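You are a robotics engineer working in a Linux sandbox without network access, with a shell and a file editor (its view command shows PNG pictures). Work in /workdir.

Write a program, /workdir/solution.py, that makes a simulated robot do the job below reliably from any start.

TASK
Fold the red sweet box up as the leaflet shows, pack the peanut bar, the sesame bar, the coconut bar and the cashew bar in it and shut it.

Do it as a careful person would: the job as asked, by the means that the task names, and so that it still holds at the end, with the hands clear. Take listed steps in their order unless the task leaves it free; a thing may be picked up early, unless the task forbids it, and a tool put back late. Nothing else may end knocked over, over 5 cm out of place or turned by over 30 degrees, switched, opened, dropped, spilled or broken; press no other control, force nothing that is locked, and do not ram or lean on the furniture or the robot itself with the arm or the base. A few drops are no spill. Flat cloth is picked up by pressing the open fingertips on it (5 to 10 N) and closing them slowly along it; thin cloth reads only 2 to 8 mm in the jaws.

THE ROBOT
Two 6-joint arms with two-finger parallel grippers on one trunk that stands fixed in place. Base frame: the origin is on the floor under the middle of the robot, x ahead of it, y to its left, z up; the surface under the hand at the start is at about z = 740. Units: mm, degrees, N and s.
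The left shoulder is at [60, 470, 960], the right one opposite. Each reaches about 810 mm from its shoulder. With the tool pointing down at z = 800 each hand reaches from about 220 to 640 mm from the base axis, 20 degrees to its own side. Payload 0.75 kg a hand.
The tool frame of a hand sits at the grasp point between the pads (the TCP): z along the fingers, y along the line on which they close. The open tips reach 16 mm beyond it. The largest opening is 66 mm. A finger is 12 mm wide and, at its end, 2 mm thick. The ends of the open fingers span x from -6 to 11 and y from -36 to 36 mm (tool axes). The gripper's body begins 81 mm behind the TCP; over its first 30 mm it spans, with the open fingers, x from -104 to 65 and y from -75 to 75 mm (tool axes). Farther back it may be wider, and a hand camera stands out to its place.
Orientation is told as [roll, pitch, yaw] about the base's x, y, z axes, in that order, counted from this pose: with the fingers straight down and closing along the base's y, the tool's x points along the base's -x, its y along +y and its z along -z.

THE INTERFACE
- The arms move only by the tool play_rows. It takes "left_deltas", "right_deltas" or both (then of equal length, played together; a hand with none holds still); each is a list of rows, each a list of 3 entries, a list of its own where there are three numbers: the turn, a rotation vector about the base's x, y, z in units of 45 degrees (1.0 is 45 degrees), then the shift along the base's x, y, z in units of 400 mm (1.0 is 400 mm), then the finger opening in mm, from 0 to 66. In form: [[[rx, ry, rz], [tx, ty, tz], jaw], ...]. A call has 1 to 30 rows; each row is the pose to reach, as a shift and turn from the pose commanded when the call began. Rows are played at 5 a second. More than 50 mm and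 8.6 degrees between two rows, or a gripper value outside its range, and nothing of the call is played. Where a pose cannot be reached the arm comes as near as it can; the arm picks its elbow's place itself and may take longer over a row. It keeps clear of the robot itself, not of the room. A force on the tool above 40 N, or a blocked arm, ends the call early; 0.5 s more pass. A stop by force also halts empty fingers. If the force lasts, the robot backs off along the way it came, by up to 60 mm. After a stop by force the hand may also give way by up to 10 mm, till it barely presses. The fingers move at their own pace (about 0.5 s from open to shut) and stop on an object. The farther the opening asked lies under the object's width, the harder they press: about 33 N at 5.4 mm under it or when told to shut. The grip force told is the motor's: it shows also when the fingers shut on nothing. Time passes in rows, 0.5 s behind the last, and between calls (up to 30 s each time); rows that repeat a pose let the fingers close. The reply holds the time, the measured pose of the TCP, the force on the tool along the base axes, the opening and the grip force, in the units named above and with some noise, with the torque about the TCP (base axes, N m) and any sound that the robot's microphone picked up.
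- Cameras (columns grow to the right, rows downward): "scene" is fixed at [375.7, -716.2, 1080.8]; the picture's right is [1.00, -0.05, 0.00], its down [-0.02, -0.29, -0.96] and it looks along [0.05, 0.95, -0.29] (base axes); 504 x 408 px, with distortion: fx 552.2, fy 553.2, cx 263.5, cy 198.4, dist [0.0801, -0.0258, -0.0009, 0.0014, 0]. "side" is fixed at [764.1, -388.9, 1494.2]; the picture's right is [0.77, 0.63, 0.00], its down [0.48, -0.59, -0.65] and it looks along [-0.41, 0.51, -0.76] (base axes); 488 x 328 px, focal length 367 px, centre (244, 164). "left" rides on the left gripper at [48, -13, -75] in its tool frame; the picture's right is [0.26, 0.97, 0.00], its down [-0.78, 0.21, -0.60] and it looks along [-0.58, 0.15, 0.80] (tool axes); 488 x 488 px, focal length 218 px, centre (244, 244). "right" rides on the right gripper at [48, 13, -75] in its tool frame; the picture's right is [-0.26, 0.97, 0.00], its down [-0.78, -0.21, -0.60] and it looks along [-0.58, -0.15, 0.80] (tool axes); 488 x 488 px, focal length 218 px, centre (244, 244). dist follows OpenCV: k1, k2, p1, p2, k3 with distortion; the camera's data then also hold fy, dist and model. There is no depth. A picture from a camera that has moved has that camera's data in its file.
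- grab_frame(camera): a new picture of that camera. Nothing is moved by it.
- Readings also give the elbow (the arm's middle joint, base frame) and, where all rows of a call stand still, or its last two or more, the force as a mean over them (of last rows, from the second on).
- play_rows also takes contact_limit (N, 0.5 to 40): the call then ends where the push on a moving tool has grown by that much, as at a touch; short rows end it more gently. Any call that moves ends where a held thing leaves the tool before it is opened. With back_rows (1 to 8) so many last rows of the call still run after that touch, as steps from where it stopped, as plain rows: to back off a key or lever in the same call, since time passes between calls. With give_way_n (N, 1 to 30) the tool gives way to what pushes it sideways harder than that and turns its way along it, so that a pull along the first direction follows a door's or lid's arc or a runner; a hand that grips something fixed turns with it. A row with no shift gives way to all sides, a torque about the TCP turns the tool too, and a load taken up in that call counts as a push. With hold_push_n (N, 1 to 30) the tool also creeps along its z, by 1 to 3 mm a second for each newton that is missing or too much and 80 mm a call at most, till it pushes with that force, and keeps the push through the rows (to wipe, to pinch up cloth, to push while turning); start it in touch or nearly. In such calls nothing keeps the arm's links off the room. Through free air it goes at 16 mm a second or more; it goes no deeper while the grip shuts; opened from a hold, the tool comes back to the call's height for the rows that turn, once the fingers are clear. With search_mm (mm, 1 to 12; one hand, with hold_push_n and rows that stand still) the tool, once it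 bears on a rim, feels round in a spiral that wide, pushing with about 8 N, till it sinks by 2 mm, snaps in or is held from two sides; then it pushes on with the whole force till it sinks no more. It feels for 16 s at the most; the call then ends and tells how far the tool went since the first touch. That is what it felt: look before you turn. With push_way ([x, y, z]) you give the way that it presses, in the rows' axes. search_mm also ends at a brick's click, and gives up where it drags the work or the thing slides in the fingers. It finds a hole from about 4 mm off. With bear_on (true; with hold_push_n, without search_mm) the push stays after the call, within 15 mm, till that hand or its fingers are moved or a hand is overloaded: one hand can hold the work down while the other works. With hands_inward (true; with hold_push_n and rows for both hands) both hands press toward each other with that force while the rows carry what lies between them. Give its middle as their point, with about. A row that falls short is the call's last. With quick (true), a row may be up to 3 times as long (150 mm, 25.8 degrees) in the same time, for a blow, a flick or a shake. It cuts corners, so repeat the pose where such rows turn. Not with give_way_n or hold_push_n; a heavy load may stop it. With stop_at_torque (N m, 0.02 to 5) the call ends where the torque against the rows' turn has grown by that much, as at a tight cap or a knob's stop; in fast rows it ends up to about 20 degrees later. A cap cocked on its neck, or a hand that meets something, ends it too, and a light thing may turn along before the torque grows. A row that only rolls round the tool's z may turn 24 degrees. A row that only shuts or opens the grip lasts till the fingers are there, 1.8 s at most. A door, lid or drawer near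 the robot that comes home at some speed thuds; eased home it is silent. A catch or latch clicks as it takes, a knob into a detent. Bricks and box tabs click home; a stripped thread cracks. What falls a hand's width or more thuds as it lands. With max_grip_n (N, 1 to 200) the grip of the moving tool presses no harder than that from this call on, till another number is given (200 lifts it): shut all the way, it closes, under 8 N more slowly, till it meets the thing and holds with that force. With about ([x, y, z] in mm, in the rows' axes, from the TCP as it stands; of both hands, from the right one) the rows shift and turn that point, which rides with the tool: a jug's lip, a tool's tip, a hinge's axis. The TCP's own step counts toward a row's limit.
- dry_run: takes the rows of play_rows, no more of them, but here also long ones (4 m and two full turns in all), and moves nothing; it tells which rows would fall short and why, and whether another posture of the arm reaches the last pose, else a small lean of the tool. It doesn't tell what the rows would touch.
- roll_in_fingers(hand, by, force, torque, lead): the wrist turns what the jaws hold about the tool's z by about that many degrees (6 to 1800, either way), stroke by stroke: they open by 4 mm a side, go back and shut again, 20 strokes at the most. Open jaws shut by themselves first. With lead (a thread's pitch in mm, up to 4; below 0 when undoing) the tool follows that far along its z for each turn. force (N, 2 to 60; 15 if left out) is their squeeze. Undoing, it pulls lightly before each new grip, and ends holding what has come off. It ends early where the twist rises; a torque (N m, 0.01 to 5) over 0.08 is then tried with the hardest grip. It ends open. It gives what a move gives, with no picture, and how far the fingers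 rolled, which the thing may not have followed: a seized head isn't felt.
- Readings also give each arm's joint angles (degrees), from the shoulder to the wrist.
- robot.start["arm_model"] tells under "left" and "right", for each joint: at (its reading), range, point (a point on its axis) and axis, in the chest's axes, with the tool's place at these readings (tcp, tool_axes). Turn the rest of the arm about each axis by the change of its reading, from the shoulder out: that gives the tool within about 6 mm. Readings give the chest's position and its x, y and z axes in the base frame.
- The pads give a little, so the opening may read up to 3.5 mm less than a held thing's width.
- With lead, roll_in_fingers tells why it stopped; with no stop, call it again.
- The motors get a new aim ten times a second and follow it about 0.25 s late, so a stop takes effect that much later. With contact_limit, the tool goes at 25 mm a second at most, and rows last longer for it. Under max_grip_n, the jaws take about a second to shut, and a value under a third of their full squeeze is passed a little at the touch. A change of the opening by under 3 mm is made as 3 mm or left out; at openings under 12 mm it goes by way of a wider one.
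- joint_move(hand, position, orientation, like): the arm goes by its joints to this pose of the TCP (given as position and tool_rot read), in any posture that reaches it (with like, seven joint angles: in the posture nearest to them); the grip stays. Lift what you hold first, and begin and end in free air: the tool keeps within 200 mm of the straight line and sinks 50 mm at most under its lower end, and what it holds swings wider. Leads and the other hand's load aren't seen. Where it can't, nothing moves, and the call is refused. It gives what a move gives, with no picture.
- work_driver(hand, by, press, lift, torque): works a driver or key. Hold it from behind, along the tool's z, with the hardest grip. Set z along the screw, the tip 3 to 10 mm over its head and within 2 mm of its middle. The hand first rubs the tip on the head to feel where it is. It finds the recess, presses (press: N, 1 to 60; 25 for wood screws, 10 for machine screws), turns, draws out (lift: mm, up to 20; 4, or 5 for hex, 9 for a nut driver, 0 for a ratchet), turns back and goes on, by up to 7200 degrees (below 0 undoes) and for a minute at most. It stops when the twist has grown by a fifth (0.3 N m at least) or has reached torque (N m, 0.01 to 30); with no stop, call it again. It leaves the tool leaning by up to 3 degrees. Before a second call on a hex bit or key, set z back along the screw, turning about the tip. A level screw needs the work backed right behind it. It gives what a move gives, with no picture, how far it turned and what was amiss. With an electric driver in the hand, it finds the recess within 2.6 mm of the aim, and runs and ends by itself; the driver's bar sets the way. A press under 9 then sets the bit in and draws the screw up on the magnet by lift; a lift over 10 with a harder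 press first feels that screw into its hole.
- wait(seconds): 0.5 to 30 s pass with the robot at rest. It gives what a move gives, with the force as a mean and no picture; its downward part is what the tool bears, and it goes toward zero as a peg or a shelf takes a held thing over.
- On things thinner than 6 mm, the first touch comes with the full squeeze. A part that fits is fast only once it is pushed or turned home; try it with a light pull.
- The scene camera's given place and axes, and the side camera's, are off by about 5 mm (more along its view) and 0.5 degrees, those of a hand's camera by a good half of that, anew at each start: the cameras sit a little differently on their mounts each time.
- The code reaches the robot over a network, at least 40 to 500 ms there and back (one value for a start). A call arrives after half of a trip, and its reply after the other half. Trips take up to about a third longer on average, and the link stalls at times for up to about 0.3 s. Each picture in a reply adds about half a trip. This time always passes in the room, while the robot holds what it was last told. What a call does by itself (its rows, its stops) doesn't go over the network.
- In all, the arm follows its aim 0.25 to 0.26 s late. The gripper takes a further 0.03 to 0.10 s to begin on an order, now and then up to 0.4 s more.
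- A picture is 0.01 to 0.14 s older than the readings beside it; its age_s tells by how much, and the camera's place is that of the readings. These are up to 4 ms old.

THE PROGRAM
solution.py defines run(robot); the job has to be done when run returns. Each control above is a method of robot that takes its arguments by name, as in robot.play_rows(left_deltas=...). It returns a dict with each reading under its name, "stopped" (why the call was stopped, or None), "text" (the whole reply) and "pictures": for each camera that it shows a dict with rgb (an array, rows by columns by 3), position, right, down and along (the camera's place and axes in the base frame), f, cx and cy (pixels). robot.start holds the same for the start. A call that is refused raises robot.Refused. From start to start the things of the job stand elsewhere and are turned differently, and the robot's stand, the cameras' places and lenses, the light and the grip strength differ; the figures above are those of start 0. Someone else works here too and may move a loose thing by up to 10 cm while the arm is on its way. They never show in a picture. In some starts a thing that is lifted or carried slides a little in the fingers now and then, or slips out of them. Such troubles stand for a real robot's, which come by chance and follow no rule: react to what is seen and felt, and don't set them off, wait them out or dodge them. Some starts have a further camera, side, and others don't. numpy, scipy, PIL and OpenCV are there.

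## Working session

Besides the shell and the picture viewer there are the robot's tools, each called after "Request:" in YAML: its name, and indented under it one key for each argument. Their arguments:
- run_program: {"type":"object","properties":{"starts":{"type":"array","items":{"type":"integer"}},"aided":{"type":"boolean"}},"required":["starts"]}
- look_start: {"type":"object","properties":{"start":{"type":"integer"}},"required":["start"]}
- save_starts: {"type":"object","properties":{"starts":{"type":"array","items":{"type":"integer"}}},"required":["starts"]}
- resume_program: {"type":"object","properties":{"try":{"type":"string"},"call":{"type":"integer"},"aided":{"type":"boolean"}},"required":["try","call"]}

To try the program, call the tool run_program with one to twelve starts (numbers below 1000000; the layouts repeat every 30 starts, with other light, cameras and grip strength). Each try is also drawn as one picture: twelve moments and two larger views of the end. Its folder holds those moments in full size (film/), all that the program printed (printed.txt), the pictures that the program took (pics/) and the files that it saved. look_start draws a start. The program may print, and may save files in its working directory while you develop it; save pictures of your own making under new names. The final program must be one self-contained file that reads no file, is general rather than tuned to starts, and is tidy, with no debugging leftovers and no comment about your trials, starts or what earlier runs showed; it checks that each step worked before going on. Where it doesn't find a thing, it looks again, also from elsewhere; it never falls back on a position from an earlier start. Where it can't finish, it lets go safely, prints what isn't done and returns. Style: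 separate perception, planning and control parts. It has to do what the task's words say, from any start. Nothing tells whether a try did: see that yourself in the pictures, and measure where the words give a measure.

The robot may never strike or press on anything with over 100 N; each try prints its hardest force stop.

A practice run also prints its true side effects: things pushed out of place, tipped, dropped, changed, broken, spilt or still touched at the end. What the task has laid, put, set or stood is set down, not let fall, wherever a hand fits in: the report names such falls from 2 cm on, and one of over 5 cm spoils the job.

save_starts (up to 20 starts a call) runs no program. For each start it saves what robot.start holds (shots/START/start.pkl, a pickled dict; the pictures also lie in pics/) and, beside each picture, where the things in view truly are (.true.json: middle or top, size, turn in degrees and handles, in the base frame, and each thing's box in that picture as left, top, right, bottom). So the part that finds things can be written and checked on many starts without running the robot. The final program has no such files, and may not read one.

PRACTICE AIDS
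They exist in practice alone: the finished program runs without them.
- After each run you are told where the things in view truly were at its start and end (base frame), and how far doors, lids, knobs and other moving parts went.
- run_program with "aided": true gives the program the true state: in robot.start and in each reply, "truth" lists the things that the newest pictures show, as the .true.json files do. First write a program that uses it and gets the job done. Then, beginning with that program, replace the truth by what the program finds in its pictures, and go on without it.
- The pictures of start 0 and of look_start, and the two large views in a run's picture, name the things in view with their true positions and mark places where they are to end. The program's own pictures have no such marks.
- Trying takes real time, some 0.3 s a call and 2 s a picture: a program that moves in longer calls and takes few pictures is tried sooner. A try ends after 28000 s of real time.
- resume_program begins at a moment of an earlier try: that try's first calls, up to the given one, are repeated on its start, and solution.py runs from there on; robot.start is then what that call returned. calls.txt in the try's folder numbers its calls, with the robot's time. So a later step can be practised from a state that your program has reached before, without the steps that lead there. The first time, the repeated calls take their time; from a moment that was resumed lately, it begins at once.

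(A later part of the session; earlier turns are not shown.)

```bash
cd /workdir && cat src/30_control.py
```

```text
# ======================================================================= control

class Mirror:
    """The robot with left and right exchanged, so that one plan serves a box on either half of the table."""

    def __init__(self, robot):
        start = robot.start
        self.robot, self.Refused, self.start = robot, robot.Refused, self._reflect(start)
        self.start["chest position"] = FLIP * start["chest position"]
        self.start["chest axes"] = np.outer(FLIP, FLIP) * start["chest axes"]
        self.start["arm_model"] = {}
        for hand in HANDS:
            model = start["arm_model"][OTHER[hand]]
            self.start["arm_model"][hand] = {
                **model, "point": FLIP * model["point"], "axis": -FLIP * model["axis"], "tcp": FLIP * model["tcp"],
                "tool_axes": np.outer(FLIP, FLIP) * model["tool_axes"]}

    @staticmethod
    def _reflect(reply):
        seen = {"stopped": reply.get("stopped"), "text": reply.get("text"), "pictures": {}}
        for hand in HANDS:
            for key, factor in (("_position", FLIP), ("_tool_rot", -FLIP), ("_force", FLIP), ("_torque", -FLIP),
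                                ("_joint angles", 1), ("_finger_gap", 1), ("_gripper_force", 1)):
                if OTHER[hand] + key in reply:
                    seen[hand + key] = np.multiply(factor, reply[OTHER[hand] + key])
        for name, picture in (reply.get("pictures") or {}).items():
            rgb, dist = picture["rgb"], picture.get("dist")
            seen["pictures"][OTHER.get(name, name)] = {
                **picture, **{key: FLIP * picture[key] for key in ("position", "down", "along")},
                "right": -FLIP * picture["right"], "rgb": rgb[:, ::-1], "cx": rgb.shape[1] - picture["cx"],
                "dist": None if dist is None else vec(1, 1, 1, -1, 1) * dist}
        return seen

    def play_rows(self, left_deltas=None, right_deltas=None, **options):
        for key, rows in (("right_deltas", left_deltas), ("left_deltas", right_deltas)):
            if rows:
                options[key] = [[(-FLIP * spin).tolist(), (FLIP * shift).tolist(), jaw] for spin, shift, jaw in rows]
        return self._reflect(self.robot.play_rows(**options))

    def grab_frame(self, camera):
        return self._reflect(self.robot.grab_frame(camera=OTHER.get(camera, camera)))

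    def wait(self, seconds):
        return self._reflect(self.robot.wait(seconds=seconds))


class Pose:
    """A true pose of a hand: where its point (tool frame) is, its axes, its opening and its push.

    load holds points, in the tool frame, on a bar between the fingers.
    """

    def __init__(self, at, R, jaw=0.0, point=TIP, push=(0, 0, 0), load=None):
        self.at, self.R, self.jaw, self.point, self.push = vec(*at), R, float(jaw), point, vec(*push)
        self.load = load

    @property
    def tcp(self):
        return self.at - self.R @ self.point

    def but(self, **changes):
        return Pose(**{**vars(self), **changes})

    def shifted(self, shift):
        return self.but(at=self.at + shift)

    def turned(self, pivot, rotvec):
        return self.but(at=pivot + turn(rotvec) @ (self.at - pivot), R=turn(rotvec) @ self.R)

    def backed(self, distance):
        return self.but(at=self.at - distance * self.R[:, 2], push=(0, 0, 0))

    def flipped(self):
        """The same place of the fingers with the hand turned half round."""
        return self.but(R=self.R @ np.diag([-1, -1, 1]), point=self.point * vec(-1, -1, 1) + vec(2 * TIP_X, 0, 0))

    def outline(self):
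        parts = hand_parts(self.jaw) if self.load is None else [self.load, *hand_parts(BAR[1])]
        return np.vstack(parts) @ self.R.T + self.tcp

    def toward(self, other, share):
        start = self.tcp + self.R @ other.point
        return Pose(start + (other.at - start) * share, turn(turn_of(other.R @ self.R.T) * share) @ self.R,
                    self.jaw + (other.jaw - self.jaw) * share, other.point,
                    self.push + (other.push - self.push) * share, other.load)

    def off(self, other):
        """A distance that takes in place, turn and opening."""
        return (np.linalg.norm(self.tcp - other.tcp) + 2 * np.linalg.norm(turn_of(self.R @ other.R.T))
                + 0.3 * abs(self.jaw - other.jaw))


class Arm:
    """What is known of one arm: its readings, its command, and how the joints trail that command."""

    FRICTION = vec(0.17, 0.73, 0.42, 0.22, 0.27, 0.2)
    STIFFNESS = vec(70, 240, 250, 85, 250, 20) * 1000 * DEG ** 2
    WEIGHT = 9.0

    def __init__(self, hand, chain, reply):
        self.hand, self.chain = hand, chain
        self.read(reply)
        self.jaw = min(66.0, self.gap)
        self.offset, self.friction, self.lean = np.zeros(6), self.FRICTION.copy(), np.zeros(6)
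        self.doubt = np.tile(np.diag([0.3, 0.05]) ** 2, (6, 1, 1))
        self.resync()

    def read(self, reply):
        hand = self.hand
        if hand + "_position" in reply:
            rough = np.array(reply[hand + "_joint angles"])[[0, 1, 3, 4, 5, 6]]
            pose = vec(*reply[hand + "_position"]), attitude(*reply[hand + "_tool_rot"])
            self.q = self.chain.solve(*pose, rough)[0]
            self.gap, self.grip = reply[hand + "_finger_gap"], reply[hand + "_gripper_force"]
            self.force, self.torque = vec(*reply[hand + "_force"]), vec(*reply[hand + "_torque"])

    def aim(self, q, lead=0.0):
        """The command that holds the joints at q against the hand's weight, led by further degrees."""
        p, R = self.chain.pose(q)
        sag = self.WEIGHT * self.chain.jacobian(q, p - 100 * R[:, 2])[2] / self.STIFFNESS
        p, R = self.chain.pose(q + sag + lead)
        return p + self.offset[:3], turn(self.offset[3:]) @ R

    def give(self, point):
        """The mm by which this point of the hand yields to a newton, as a matrix."""
        J = self.chain.jacobian(self.q, point)[:3]
        return J / self.STIFFNESS @ J.T

    def resync(self):
        """The command is unknown after a call that ended early: start anew from the readings."""
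        self.command = self.aim(self.q)
        self.doubt[:, 0, 0] += 0.5 ** 2
        self.goal = None

    def learn(self, wanted, travelled):
        """Correct the command's offset and the joints' friction by how far they ended from the wanted angles."""
        change = np.zeros((6, 2))
        for j in range(6):
            self.doubt[j, 0, 0] += 0.03 ** 2 + (0.001 * min(travelled, 150)) ** 2
            h = vec(1, self.lean[j])
            gain = self.doubt[j] @ h / (h @ self.doubt[j] @ h + 0.07 ** 2)
            change[j] = gain * (wanted[j] - self.q[j])
            self.doubt[j] -= np.outer(gain, h @ self.doubt[j])
        self.offset += self.chain.jacobian(self.q) @ change[:, 0]
        self.friction = np.clip(self.friction + change[:, 1], 0.5 * self.FRICTION, 1.5 * self.FRICTION)


class Rig:
    """Moves the hands through true poses and takes pictures."""

    def __init__(self, robot):
        start = robot.start
        self.robot, self.reply = robot, start
        chains = {h: Chain(start["arm_model"][h], start["chest position"], start["chest axes"]) for h in HANDS}
        self.world = World(chains)
        self.arms = {h: Arm(h, chains[h], start) for h in HANDS}
        self.holds, self.clicked = {}, False

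    def view(self, name, picture=None):
        view = View(name, picture or self.robot.grab_frame(camera=name)["pictures"][name])
        if name in HANDS:
            arm, (offset, axes) = self.arms[name], camera_mount(name)
            R = view.told_R @ axes.T
            view.q, view.gap = arm.chain.solve(view.told_eye - R @ offset, R, arm.q)[0], arm.gap
        self.world.place(view)
        for hand, arm in self.arms.items():
            view.cover(self.world.parts(hand, arm.q, arm.gap)[:2 if hand == name else None])
        return view

    def pose(self, hand, point=TIP):
        """Where the hand truly is."""
        arm = self.arms[hand]
        p, R = self.world.tool(hand, arm.q)
        return Pose(p + R @ point, R, arm.jaw, point)

    def goal(self, hand):
        """Where the hand was last told to be."""
        return self.arms[hand].goal or self.pose(hand)

    def bulk(self, hand):
        """Points on a hand and, with a margin, around its forearm."""
        elbow, _, wrist = self.world.chains[hand].frames(self.arms[hand].q)[2][2:5]
        return np.vstack([self.goal(hand).outline(), *(p + 60 * BALL for p in np.linspace(elbow, wrist, 9))])

    def move(self, paths, step=30.0, swing=7.0, free=True, within=None, **options):
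        """Take hands through their waypoints together, in rows of so many mm and degrees.

        free: the hands end touching nothing; within: then mend the last pose till it is that near (mm).
        Hands that do not end free are kept in holds.
        """
        paths = {h: [w] if isinstance(w, Pose) else list(w) for h, w in paths.items()}
        self.holds = {h: pose for h, pose in self.holds.items() if h not in paths}
        self._run(paths, step, swing, free, options)
        if not free:
            self.holds.update({h: w[-1] for h, w in paths.items()})
        for _ in range(3 if within else 0):
            off = {h: w[-1:] for h, w in paths.items()
                   if np.linalg.norm(self.pose(h, w[-1].point).at - w[-1].at) > within}
            if not off or any(np.linalg.norm(self.arms[h].force) > 20 for h in off):
                break
            for hand in off:
                self.arms[hand].goal = None
            self._run(off, step, swing, True, options)

    def _run(self, paths, step, swing, free, options):
        """Play paths to their end; card that slips off a finger stops a call, and then the rest is played anew."""
        for _ in range(10):
            self._press_again()
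            rows = self._interpolate(paths, step, swing)
            if self._play(rows, free, options):
                return
            if "left the tool" not in (self.reply["stopped"] or ""):
                break
            here = {h: self.pose(h).but(jaw=self.arms[h].gap) for h in rows}
            reached = np.argmin(sum(vec(*map(here[h].off, rows[h])) for h in rows))
            paths = {h: w[min(reached + 1, len(w) - 1):] for h, w in rows.items()}
        raise Trouble(self.reply["stopped"] or "a pose was out of reach")

    def _interpolate(self, paths, step, swing):
        now, rows = {h: self.goal(h) for h in paths}, {h: [] for h in paths}
        for k in range(max(map(len, paths.values()))):
            then = {h: w[min(k, len(w) - 1)] for h, w in paths.items()}
            n = max(max(np.linalg.norm(then[h].tcp - now[h].tcp) / step,
                        np.linalg.norm(turn_of(then[h].R @ now[h].R.T)) / swing,
                        np.linalg.norm(then[h].push - now[h].push) / 3) for h in paths)
            n = max(1, int(np.ceil(n - 0.05)))
            for h in paths:
                rows[h] += [now[h].toward(then[h], (i + 1) / n) for i in range(n)]
            now = then
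        return rows

    def _commands(self, hand, poses, free):
        """Commanded poses that lead the joints by their friction; also the last wanted readings."""
        arm, commands = self.arms[hand], []
        q = arm.q if arm.goal is None else self.world.joints(hand, arm.goal.tcp, arm.goal.R, arm.q)[0]
        anchor = q.copy()
        for pose in poses:
            q, miss = self.world.joints(hand, pose.tcp, pose.R, q)
            if miss > 3:
                raise Trouble(f"the {hand} hand cannot reach {np.round(pose.at)}")
            moved = np.abs(q - anchor) > 0.04
            arm.lean[moved], anchor[moved] = np.sign(q - anchor)[moved], q[moved]
            load = pose.push @ arm.chain.jacobian(q, pose.at)[:3] / arm.STIFFNESS
            commands.append((*arm.aim(q, load + arm.friction * arm.lean), pose.jaw))
        if free:
            commands += [commands[-1]] * 2 + [(*arm.aim(q), poses[-1].jaw)]
        return commands, q

    def _within_row_limits(self, commands):
        last, rows = {h: self.arms[h].command for h in commands}, {h: [] for h in commands}
        for row in zip(*commands.values()):
            steps = {h: (p - last[h][0], turn_of(R @ last[h][1].T), jaw) for h, (p, R, jaw) in zip(commands, row)}
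            n = 1 + int(max(max(np.linalg.norm(shift) / 48, np.linalg.norm(spin) / 8.4)
                            for shift, spin, _ in steps.values()))
            for hand, (shift, spin, jaw) in steps.items():
                p, R = last[hand][:2]
                rows[hand] += [(p + shift * k / n, turn(spin * k / n) @ R, jaw) for k in range(1, n + 1)]
                last[hand] = rows[hand][-1]
        return rows

    def _play(self, rows, free, options):
        commands, wanted, before = {}, {}, {h: self.pose(h).at for h in rows}
        for hand, poses in rows.items():
            if self.arms[hand].goal is None:
                self.arms[hand].lean[:] = 0
            commands[hand], wanted[hand] = self._commands(hand, poses, free)
        commands = self._within_row_limits(commands)
        while any(commands.values()):
            deltas = {}
            for hand, chunk in commands.items():
                arm = self.arms[hand]
                p0, R0 = arm.command
                deltas[hand + "_deltas"] = [[(turn_of(R @ R0.T) / 45).tolist(), ((p - p0) / 400).tolist(), jaw]
                                            for p, R, jaw in chunk[:30]]
                *arm.command, arm.jaw = chunk[:30][-1]
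                commands[hand] = chunk[30:]
            if not self.call(self.robot.play_rows, **deltas, **options):
                for hand in HANDS if self.reply["stopped"] else rows:
                    self.arms[hand].resync()
                return False
        for hand, poses in rows.items():
            arm = self.arms[hand]
            arm.goal = poses[-1]
            if free:
                arm.learn(wanted[hand], np.linalg.norm(self.pose(hand).at - before[hand]))
        return True

    def _press_again(self):
        """A stop slackens both arms, so a hand that was holding something has to press anew."""
        for _ in range(4):
            slack = {h: [pose] for h, pose in self.holds.items() if self.arms[h].goal is None}
            if slack:
                self._play(self._interpolate(slack, 10, 5), False, {})

    def call(self, control, **arguments):
        """Use a control of the robot and take in its readings; tells whether it ran to its end."""
        try:
            self.reply = control(**arguments)
        except self.robot.Refused as refusal:
            for arm in self.arms.values():
                arm.resync()
            raise Trouble(f"the robot refused a call: {refusal}") from refusal
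        for arm in self.arms.values():
            arm.read(self.reply)
        self.clicked |= "click" in self.reply["text"]
        return not self.reply["stopped"] and "out of reach" not in self.reply["text"]
```

```bash
cd /workdir && cat src/40_planning.py src/50_skills.py
```

```text
# ====================================================================== planning

class Room:
    """What a hand has to keep clear of: the table, the robot's stand, the box and a cloud of further points."""

    def __init__(self, box, points):
        self.box, self.cloud = box, cKDTree(points)

    def clearance(self, points):
        stand = np.maximum(points[:, 0] - STAND_FRONT, points[:, 2] - STAND_TOP).min()
        shoulder = np.linalg.norm(np.abs(points[:, :2]) - SHOULDER, axis=1).min() - SHOULDER_RADIUS
        return min(points[:, 2].min() - TABLE, stand, shoulder, self.box.distances(points).min(),
                   self.cloud.query(points, distance_upper_bound=40)[0].min() - 3)


def posture(world, hand, pose):
    """Joint readings for a pose with the wrist bent the usual way, or None if it is out of reach."""
    offset = pose.tcp - 200 * pose.R[:, 2] - world.chains[hand].points[1]
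    waist = -SIGN[hand] * np.arctan2(offset[1], offset[0]) / DEG
    if np.linalg.norm(offset) < 615:
        for forearm in (0, 70, -70):
            for roll in (0, 120, -120):
                q, miss = world.joints(hand, pose.tcp, pose.R, vec(waist, 30, 85, forearm, 60, roll))
                if miss < 1 and q[4] > 5 and abs(q[3]) < 150:
                    return q
    return None


def ease(world, hand, poses, room):
    """The least margin, in degrees or mm, that the joints and the gripper's body have along these poses."""
    q, least, (low, high) = posture(world, hand, poses[0]), np.inf, world.chains[hand].limits
    if q is None:
        return -np.inf
    for pose in poses:
        q, miss = world.joints(hand, pose.tcp, pose.R, q)
        least = min(least, (q - low).min() - 20 * miss, (high - q).min(), q[4] - 10,
                    room.clearance(GRIPPER @ pose.R.T + pose.tcp))
    return least


def apart(pose, other):
    return cKDTree(pose.outline()).query(other.outline(), distance_upper_bound=100)[0].min()


def by_joints(world, hand, stops):
    """Waypoints through these stops with the joints turning evenly, or None; the roll counts at the ends only."""
    joints, end = [posture(world, hand, stop) for stop in stops], stops[-1]
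    if any(q is None for q in joints):
        return None
    joints, way = np.array(joints), [stops[0]]
    joints[:, 5] = np.linspace(joints[0, 5], joints[-1, 5], len(joints))
    for a, b in zip(joints, joints[1:]):
        for q in np.linspace(a, b, 2 + int(np.max(np.abs(b - a) * vec(3, 3, 3, 1, 1, 1)) / 15))[1:]:
            p, R = world.tool(hand, q)
            way.append(end.but(at=p + R @ end.point, R=R))
    return way


def route(world, hand, start, end, room):
    """Waypoints that keep clear of everything: up as far as needed, across or round, and down."""
    spare = [room.clearance(pose.outline()) for pose in (start, end)]

    def shortfall(pose):
        wanted = min(15, *(gap - 3 + 0.1 * pose.off(other) for gap, other in zip(spare, (start, end))))
        return max(0, wanted - room.clearance(pose.outline()))

    def stops(height, detour):
        a, b = (pose.shifted(max(0, TABLE + height - pose.at[2]) * UP) for pose in (start, end))
        if detour == "aside":
            return [a, a.toward(b, 0.5).shifted(vec(0, SIGN[hand] * 110, 0)), b]
        if detour == "near":
            return [a, *(a.toward(b, share).but(at=vec(STAND_FRONT + 58, *pose.at[1:]))
                         for share, pose in ((0.33, a), (0.67, b))), b]
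        return [a, b]

    best = (np.inf, np.inf, None)
    for height, detour in ((0, ""), (45, ""), (70, ""), (70, "near"), (110, ""), (110, "aside"), (160, ""),
                           (160, "aside"), (190, ""), (230, ""), (230, "aside")):
        way = by_joints(world, hand, stops(height, detour))
        if way:
            checked = way + [p.toward(top, share) for p, top in ((start, way[0]), (end, way[-1])) for share in (0.3, 0.65)]
            lacks = vec(*map(shortfall, checked))
            if not lacks.any():
                return way + [end]
            best = min(best, (lacks @ lacks, lacks.max(), way + [end]), key=lambda option: option[0])
    if best[1] > 13:
        raise Trouble(f"the {hand} hand finds no free way to {np.round(end.at)}")
    return best[2]


def vantage(box, hand, second=False):
    """A pose, clear of the work, from which the hand's camera sees the box; the second is from the robot's side."""
    s, rim = SIGN[hand], box.rim() - box.p
    high = rim[rim[:, 2] > 60]
    y, z = np.max(s * high[:, 1] + 90, initial=205), np.max(high[:, 2] + 40, initial=150)
    if second:
        return Pose((285, box.p[1] + s * (y - 85), TABLE + z), leaning(35, s * 175), 66)
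    return Pose((np.clip(box.p[0] - 20, 330, 400), box.p[1] + s * y, TABLE + z), leaning(30, s * 90), 66)


def slide_path(box, place):
    """The box on its way to a place (x, y, yaw), keeping off the leaflet as it turns."""
    start, limit, path = box.state[[0, 1, 5]], max(LEAFLET_FOOT, box.rim()[:, 0].max()), []
    change = np.r_[place[:2] - start[:2], wrap(place[2] - start[2])]
    for share in np.linspace(0, 1, 2 + int(max(np.linalg.norm(change[:2]) / 15, abs(change[2]) / 6)))[1:]:
        x, y, yaw = start + share * change
        path.append(box.moved(x - max(0, box.moved(x, y, yaw).rim()[:, 0].max() - limit), y, yaw))
    return path


def outermost_spot(path, side):
    """Where (u, v) to press on the blank to drag it along this path, as far to the left (+1) or right (-1) as may be.

    Small panels are chosen, as the table's friction on a large one would resist the turning.
    """
    def worth(spot):
        points = [(step.at(*spot), step.p) for step in path]
        return min(side * (at[1] - middle[1]) - 2 * max(0, abs(at[0] - 380) - 100) for at, middle in points)

    spots = (0, 124), (-84, 121), (82, 121), (-129, 0), (-129, 70), (165, 111), (234, 0), (234, 60)
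    return max(((u, s * v) for u, v in spots for s in (1, -1)), key=worth)


def patch(u0, u1, v0, v1):
    return lattice(*(np.linspace(a, b, 2 + int((b - a) / 15)) for a, b in ((u0, u1), (v0, v1))), 0).reshape(-1, 3)


class Station:
    """A place (x, y, yaw) where both arms reach well for some of the steps, and the table needed there."""

    def __init__(self, place, leeway, angles, body, *hands):
        self.place, self.leeway = vec(*place), vec(*leeway)
        self.box = FLAT.folded(angles).moved(*place)
        rim = self.box.local(self.box.rim())
        self.footprint = np.vstack([rim[rim[:, 2] < 25][::2], patch(*body)])
        self.hands = np.vstack([patch(*strip) for strip in (body, *hands)])

    def holds(self, box):
        return (np.abs(wrap(box.state[[0, 1, 5]] - self.place, vec(1e4, 1e4, 360))) <= self.leeway).all()


def stations(box):
    """For the sides and ears; for the front and back walls; for the lid and the packing."""
    sides = {hand + part: 85 for hand in HANDS for part in (" side", " front ear", " back ear")}
    walls = {**sides, "front": 90, "top": 90, "inner": 90, "back": 45}
    return [Station((338, np.clip(box.p[1], -42, 0), 0), (12, 16, 7), {}, (-140, 240, -85, 85), (-25, 25, -200, 200)),
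            Station((376, 25, -83), (10, 10, 5), sides, (-140, 240, -85, 85), (-210, -148, -25, 60), (251, 305, -65, -5)),
            Station((340, -10, -83), (18, 24, 9), walls, (-60, 90, -100, 100))]


def work_area(box, stations):
    """Points (x, y) on the table that the box and the hands need, on the way to these stations and at them."""
    points = []
    for station in stations:
        points += [station.footprint @ step.R.T + step.p for step in (box, *slide_path(box, station.place))]
        box = station.box
        points.append(station.hands @ box.R.T + box.p)
    return np.vstack(points)[:, :2]


def parking_spots(bar, taken, margins):
    """Various places for a bar that keep these margins from the clouds (x, y) that are taken, the nearest first."""
    spots = np.mgrid[232:570:8, -480:480:8, 0:180:30].reshape(3, -1).T.astype(float)
    own = lattice(np.linspace(-41, 41, 7), (-17, 0, 17), 0).reshape(-1, 3)
    c, s = cosd(spots[:, 2:]), sind(spots[:, 2:])
    points = spots[:, None, :2] + np.stack([c * own[:, 0] - s * own[:, 1], s * own[:, 0] + c * own[:, 1]], -1)
    cost, found = np.linalg.norm(spots[:, :2] - bar.p[:2], axis=1), {}
    for cloud, margin in zip(taken, margins):
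        gap = cKDTree(cloud).query(points, distance_upper_bound=margin)[0].min(1)
        cost += np.where(gap < 0.55 * margin, np.inf, 12 * np.maximum(0, margin - gap))
    for x, y, yaw in spots[np.argsort(cost)[:np.isfinite(cost).sum()]]:
        found.setdefault((x // 40, y // 40, yaw // 90), Bar(x, y, TABLE, yaw))
    return list(found.values())


def slot(box, v):
    """A bar that lies in the box from front to back, so far to the left."""
    return Bar(*box.at(1.6, v, CARD), box.yaw)


class Grasp:
    """A way for one hand to take a bar across its width and to lay it down again."""

    OPENING, HEIGHT = 52.0, 7.0

    def __init__(self, hand, yaw, lean, cant, end_for_end):
        self.hand, self.axes, self.cant = hand, leaning(lean, 0, yaw), cant
        self.end_for_end = turn((0, 0, end_for_end))

    def taking(self, bar):
        lift = self.HEIGHT + self.OPENING / 4 * abs(sind(self.cant))
        return Pose(bar.p + lift * UP, bar.R @ turn((self.cant, 0, 0)) @ self.axes, self.OPENING)

    def holding(self, bar):
        return self._laden(bar, self.taking(bar).R)

    def laying(self, bar):
        return self._laden(bar, bar.R @ self.end_for_end @ self.axes)

    def _laden(self, bar, R):
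        pose = Pose(bar.p + self.HEIGHT * UP, R)
        return pose.but(load=(bar.outline() - pose.tcp) @ R)


def best_grasp(world, hand, bar, goal, room, least=3.0, tried=()):
    """The grasp with most room to spare at both ends, or None; one that takes the bar as was tried counts less."""
    def margin(pose):
        body = GRIPPER @ pose.R.T + pose.tcp
        leaflet = (LEAFLET_FOOT + 0.55 * (body[:, 2] - TABLE) - body[:, 0]).min()
        spare = min(20, ease(world, hand, [pose, pose.shifted(60 * UP)], room))
        return -np.inf if spare < least else spare + 0.1 * min(0, leaflet - 15)

    options = []
    for cants, leans in (((0,), (0, 12, -12)), ((0, 10, -10), (0, 12, -12, 24, -24))):
        for yaw in (0, 180):
            for lean in leans:
                takes = {cant: Grasp(hand, yaw, lean, cant, 0).taking(bar) for cant in cants}
                takes = {cant: margin(pose) - 12 * sum(pose.off(old) < 16 for old in tried)
                         for cant, pose in takes.items()}
                cant = max(cants, key=lambda c: takes[c] - 0.5 * abs(c))
                for grasp in (Grasp(hand, yaw, lean, cant, way) for way in (0, 180) if takes[cant] > -np.inf):
                    poses = grasp.taking(bar), grasp.laying(goal)
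                    worth = takes[cant] + margin(poses[1]) - 0.2 * abs(lean) - 0.5 * abs(cant)
                    if worth > -np.inf:
                        roll = np.subtract(*(posture(world, hand, pose)[5] for pose in poses))
                        options.append((worth - 0.03 * abs(roll), grasp))
        if any(worth > 28 for worth, _ in options):
            break
    return max(options, key=lambda option: option[0], default=(0, None))[1]


def choose_grasp(world, bar, goal, room, least=3.0, tried=()):
    """A grasp by the nearer hand, else by the other one, else None."""
    far = {hand: max(np.linalg.norm((end.p - world.chains[hand].points[1])[:2]) for end in (bar, goal)) for hand in HANDS}
    hands = sorted((hand for hand in HANDS if far[hand] < 655), key=far.get)
    return next(filter(None, (best_grasp(world, hand, bar, goal, room, least, tried) for hand in hands)), None)


def on_panel(box, panel, u, v, w, R, **details):
    """A pose that rides on a panel; its place and axes are given as the blank lies flat."""
    return Pose(box.at(u, v, w, panel), box.axes[INDEX[panel]] @ R, **details)


def pad(side, jaw):
    """The inner corner of the fingertip on this side (+1 or -1) of the tool's y."""
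    return vec(TIP_X, side * jaw / 2, TIP_Z)


def angles(start, end, step=8.0):
    return np.linspace(start, end, 2 + int(abs(end - start) / step))[1:]


def tool_axes(y, z, like):
    """Tool axes with the fingers along z and closing along y, of the two the one nearer to like."""
    y = y * np.sign(y @ like)
    return np.column_stack([np.cross(y, z), y, z])


def scooping(box, panel, edge, outward, angle, depth, force):
    """An open hand leaning outward whose lower fingertip lies under the panel, so deep past its edge."""
    box = box.folded({panel: angle})
    slope = max(angle, 45)
    R = tool_axes(unit(outward - UP), unit(-outward - UP), vec(0, 1, 0))
    at = box.at(*edge, 0, panel) - depth * (outward * cosd(slope) + UP * sind(slope))
    return Pose(at, R, 66, pad(np.sign(R[:, 1] @ outward), 66), force * box.axes[INDEX[panel]][:, 2])


def straddling(box, side, angle):
    """A hand that points down along a wing's crease, with a fingertip on the outer faces of the lid and the wing."""
    s, wing, lid = SIGN[side], side + " wing", box.axes[INDEX["lid"]]
    box = box.folded({wing: angle})
    a, crease, b = box.at(183, s * 72, 0, "lid"), box.at(183, s * 97.1, 0, "lid"), box.at(183, s * 122, 0, wing)
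    R, gap = tool_axes(unit(b - a), -lid[:, 0], lid[:, 2]), np.linalg.norm(b - a)
    corner = vec(10 * np.sign(R[:, 0] @ (a + b - 2 * crease)), 0, 0)
    return Pose(b, R, gap, pad(np.sign(R[:, 1] @ (b - a)), gap) + corner)


def hooking(box, at, toward, tilt, jaw, upper=False, push=(0, 0, 0)):
    """A hand leaning to the box's front (toward 180) or back (0), with its lower or upper fingertip at a point."""
    R = box.R @ leaning(tilt, toward, 90)
    lower = np.sign(R[:, 1] @ box.R[:, 0]) * cosd(toward)
    return Pose(at, R, jaw, pad(-lower if upper else lower, jaw), push)


# ======================================================================== skills

class Moves:
    """What the hands do at every step: travel, look, hold down, pinch, let go."""

    def __init__(self, rig):
        self.rig, self.world = rig, rig.world
        self.bars, self.seen, self.cluttered, self.tried = {}, set(), None, []

    @property
    def box(self):
        return self.world.box

    def room(self, hand=None):
        """What is in the way; for a given hand that includes the other arm."""
        clouds = [bar.outline() for bar in self.bars.values()] + [self.rig.bulk(OTHER[hand]) if hand else BALL]
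        return Room(self.box, np.vstack(clouds))

    def suppose(self, angles):
        """Note what an action should have made of these creases, until they are seen."""
        for name, angle in angles.items():
            self.world.expect(name, angle, 7)

    def dwell(self, seconds=7.0):
        """Give a crease the time to take its set."""
        self.rig.call(self.rig.robot.wait, seconds=seconds)

    def way(self, hand, pose, near):
        """A free way to near, from where a hand can go on to pose."""
        rig, other = self.rig, OTHER[hand]
        if hand in rig.holds:
            self.leave(hand)
        if other not in rig.holds and apart(rig.goal(other), pose) < 45:
            aside = max((vantage(self.box, other).shifted(vec(0, SIGN[other] * y, 0)) for y in range(0, 330, 80)),
                        key=lambda place: min(60, apart(place, pose)))
            rig.move({other: route(self.world, other, rig.goal(other), aside, self.room(other))}, 45, 8)
        return route(self.world, hand, rig.goal(hand), near, self.room(hand))

    def travel(self, hand, pose, within=None):
        if hand in self.rig.holds or self.rig.goal(hand).off(pose) > 12 or within:
            self.rig.move({hand: self.way(hand, pose, pose)}, 45, 8, within=within)

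    def approach(self, hand, pose, back=30.0, via=None, within=1.0):
        """Go to a pose at the box, the last stretch along the fingers or from a shift via.

        Unless the other hand holds the box, first make sure from there that it has not been moved.
        """
        near = pose.backed(back) if via is None else pose.shifted(via)
        way = self.way(hand, pose, near)
        if not self.rig.holds:
            self.rig.move({hand: way}, 45, 8)
            if displaced(self.box, [self.rig.view(hand), self.rig.view("scene")]):
                raise Trouble("the box has been moved")
            way = []
        last = pose.toward(near, 8 / np.linalg.norm(near.at - pose.at))
        self.rig.move({hand: way + [last, pose]}, 40, 8, within=within)

    def handy(self, hand, grip, *span):
        """grip(value) gives poses over a span of values; returns it with the hand the easier way round."""
        room = self.room(hand if OTHER[hand] in self.rig.holds else None)
        return max(grip, lambda value: grip(value).flipped(),
                   key=lambda g: ease(self.world, hand, [g(value) for value in np.linspace(*span, 7)], room))

    def follow(self, hand, poses, step=6.0):
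        self.rig.move({hand: poses}, step, 5, free=False)

    def drive_hands(self, poses, ways, forces, most=15.0):
        """Go to poses against creases, adding to the force where a hand lags along these ways; returns the forces."""
        rig, ways, forces, lags = self.rig, np.atleast_2d(ways), dict(forces), {}
        for _ in range(4):
            rig.move({h: [pose.but(push=pose.push + forces[h])] * 2 for h, pose in poses.items()}, 4, 5, free=False)
            for hand, pose in poses.items():
                lag = ways @ (pose.at - rig.pose(hand, pose.point).at)
                gain, lags[hand] = 0.9 if lag @ lags.get(hand, lag) > 0 else 0.5, lag
                force = forces[hand] + gain * np.linalg.solve(ways @ rig.arms[hand].give(pose.at) @ ways.T, lag) @ ways
                forces[hand] = force * min(1, most / (np.linalg.norm(force) + 1e-6))
            if max(map(np.linalg.norm, lags.values())) < 2.3:
                break
        return forces

    def drive(self, hand, pose, ways, force, most=15.0):
        return self.drive_hands({hand: pose}, ways, {hand: force}, most)[hand]

    def press(self, hand, u, v, w=CARD + 1, tilt=35.0, force=18.0, toward=None, yaw=0.0):
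        """Hold the card down with the shut fingertips, the wrist leaning to the hand's own side."""
        touch = Pose(self.box.at(u, v, w), leaning(tilt, SIGN[hand] * 90 if toward is None else toward, yaw))
        if hand not in self.rig.holds or self.rig.holds[hand].off(touch) > 10:
            self.approach(hand, touch.shifted(6 * UP), within=2)
            self.rig.move({hand: [touch, touch.but(push=-force * UP)]}, 4, free=False)

    def pinch(self, hand, grip, opening=26.0):
        self.approach(hand, grip.but(jaw=opening, push=(0, 0, 0)), back=35)
        self.rig.move({hand: [grip] * 3}, free=False)

    def leave(self, hand, jaw=None, back=45.0):
        """Stop pushing, open if asked, and draw back along the fingers."""
        here = self.rig.goal(hand)
        poses = [here.shifted(-0.2 * here.push).but(push=(0, 0, 0), load=None)]
        if jaw is not None:
            poses += [poses[0].but(jaw=jaw)] * 3
        self.rig.move({hand: poses + [poses[-1].backed(back)]}, 15, max_grip_n=200)

    def let_go(self):
        """Free both hands from wherever they are at the work."""
        for hand in sorted(HANDS, key=lambda h: self.rig.goal(h).push[2], reverse=True):
            arm = self.rig.arms[hand]
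            if hand in self.rig.holds or self.room().clearance(self.rig.pose(hand).outline()) < 12:
                self.leave(hand, jaw=min(66, arm.gap + 18) if arm.gap > 1 else None)

    def stand_back(self):
        self.let_go()
        for hand in HANDS:
            self.travel(hand, vantage(self.box, hand))

    def look(self, creases=(), thorough=False):
        """Find the box, its angles at these creases, and the bars, by the fixed camera and the free hands' cameras."""
        rig = self.rig
        hands = [hand for hand in HANDS if hand not in rig.holds]
        views = [rig.view(hand) for hand in hands if rig.goal(hand).off(vantage(self.box, hand)) > 60]
        for second in (True, False)[not thorough:]:
            for hand in hands:
                self.travel(hand, vantage(self.box, hand, second))
            views += [rig.view(hand) for hand in hands]
        views.append(rig.view("scene"))
        if self.world.update(views, list(creases)) >= 60:
            self.track_bars(views)
        elif thorough:
            raise Trouble("the box cannot be seen")
        else:
            self.look(creases, thorough=True)

    def track_bars(self, views):
        found = {name: find_bar(views, name, bar, 0.5) for name, bar in self.bars.items()}
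        self.seen = {name for name, bar in found.items() if bar and bar.off(self.bars[name]) < 170}
        self.bars.update({name: found[name] for name in self.seen})

    def overhead(self, x, y):
        """Pictures of both hands from high above the two halves of the table."""
        for hand, s in SIGN.items():
            self.travel(hand, Pose((x, self.box.p[1] + s * y, TABLE + 210), DOWNWARD, 66))
        return [self.rig.view(hand) for hand in HANDS]

    def survey(self, views=None):
        """Find the bars and the bare table from above, looking from further places while a bar is missing."""
        views = views or self.overhead(300, 230) + self.overhead(430, 230) + [self.rig.view("scene")]
        for further in ((), (480, 300), (330, 120)):
            views += self.overhead(*further) if further else []
            for view in views:
                self.world.place(view)
            found = {name: find_bar(views, name) for name in HUES}
            if all(found.values()):
                break
        self.bars = {name: bar for name, bar in found.items() if bar}
        self.seen = set(self.bars)
        table = lattice(np.arange(170, 640, 4), np.arange(-560, 560, 4), TABLE)
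        cluttered = table[~bare_table(views, table, self.box.p[1])]
        known = cKDTree(np.vstack([self.box.rim(), *(bar.outline() for bar in self.bars.values())]))
        self.cluttered = cluttered[known.query(cluttered)[0] > 16, :2]

    def from_the_sides(self, shift, roll, pitch, yaw):
        """Pictures of both hands from leaning poses on either side of the blank."""
        middle = vec(np.clip(self.box.p[0], 360, 400), self.box.p[1], TABLE)
        for hand, s in SIGN.items():
            self.travel(hand, Pose(middle + vec(1, s, 1) * shift, attitude(-s * roll, pitch, s * yaw), 66))
        return [self.rig.view(hand) for hand in HANDS]

    def get_bearings(self):
        """Find the blank, learn from it where the hands and the cameras truly are, and find the bars."""
        rig, world = self.rig, self.world
        scene, *views = [rig.view(name, rig.robot.start["pictures"][name]) for name in ("scene", *HANDS)]
        for _ in range(4):
            blanks = find_blank([scene, *views])
            world.assume(search_place(blanks[0], [scene]) if blanks else FLAT.moved(370, 0, 0))
            views += self.overhead(300, 230) + self.overhead(430, 230) + self.from_the_sides((-20, 150, 130), 40, 0, 0)
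            scene = rig.view("scene")
            if blanks and not displaced(self.box, [scene]):
                break
            views = [] if blanks else views
        else:
            raise Trouble("the flat red box is not to be seen lying still")
        world.calibrate(blanks, scene, views)
        for pose in (((-30, 130, 90), 20, -15, -35), ((-20, 150, 60), 45, 10, 25)):
            closer, scene = self.from_the_sides(*pose), rig.view("scene")
            if displaced(self.box, [scene, *closer]):
                world.update([scene, *closer], [])
            world.absorb(closer, (16, 10, 6, 3, 3), fingers=True)
        self.survey(views + [scene])
```

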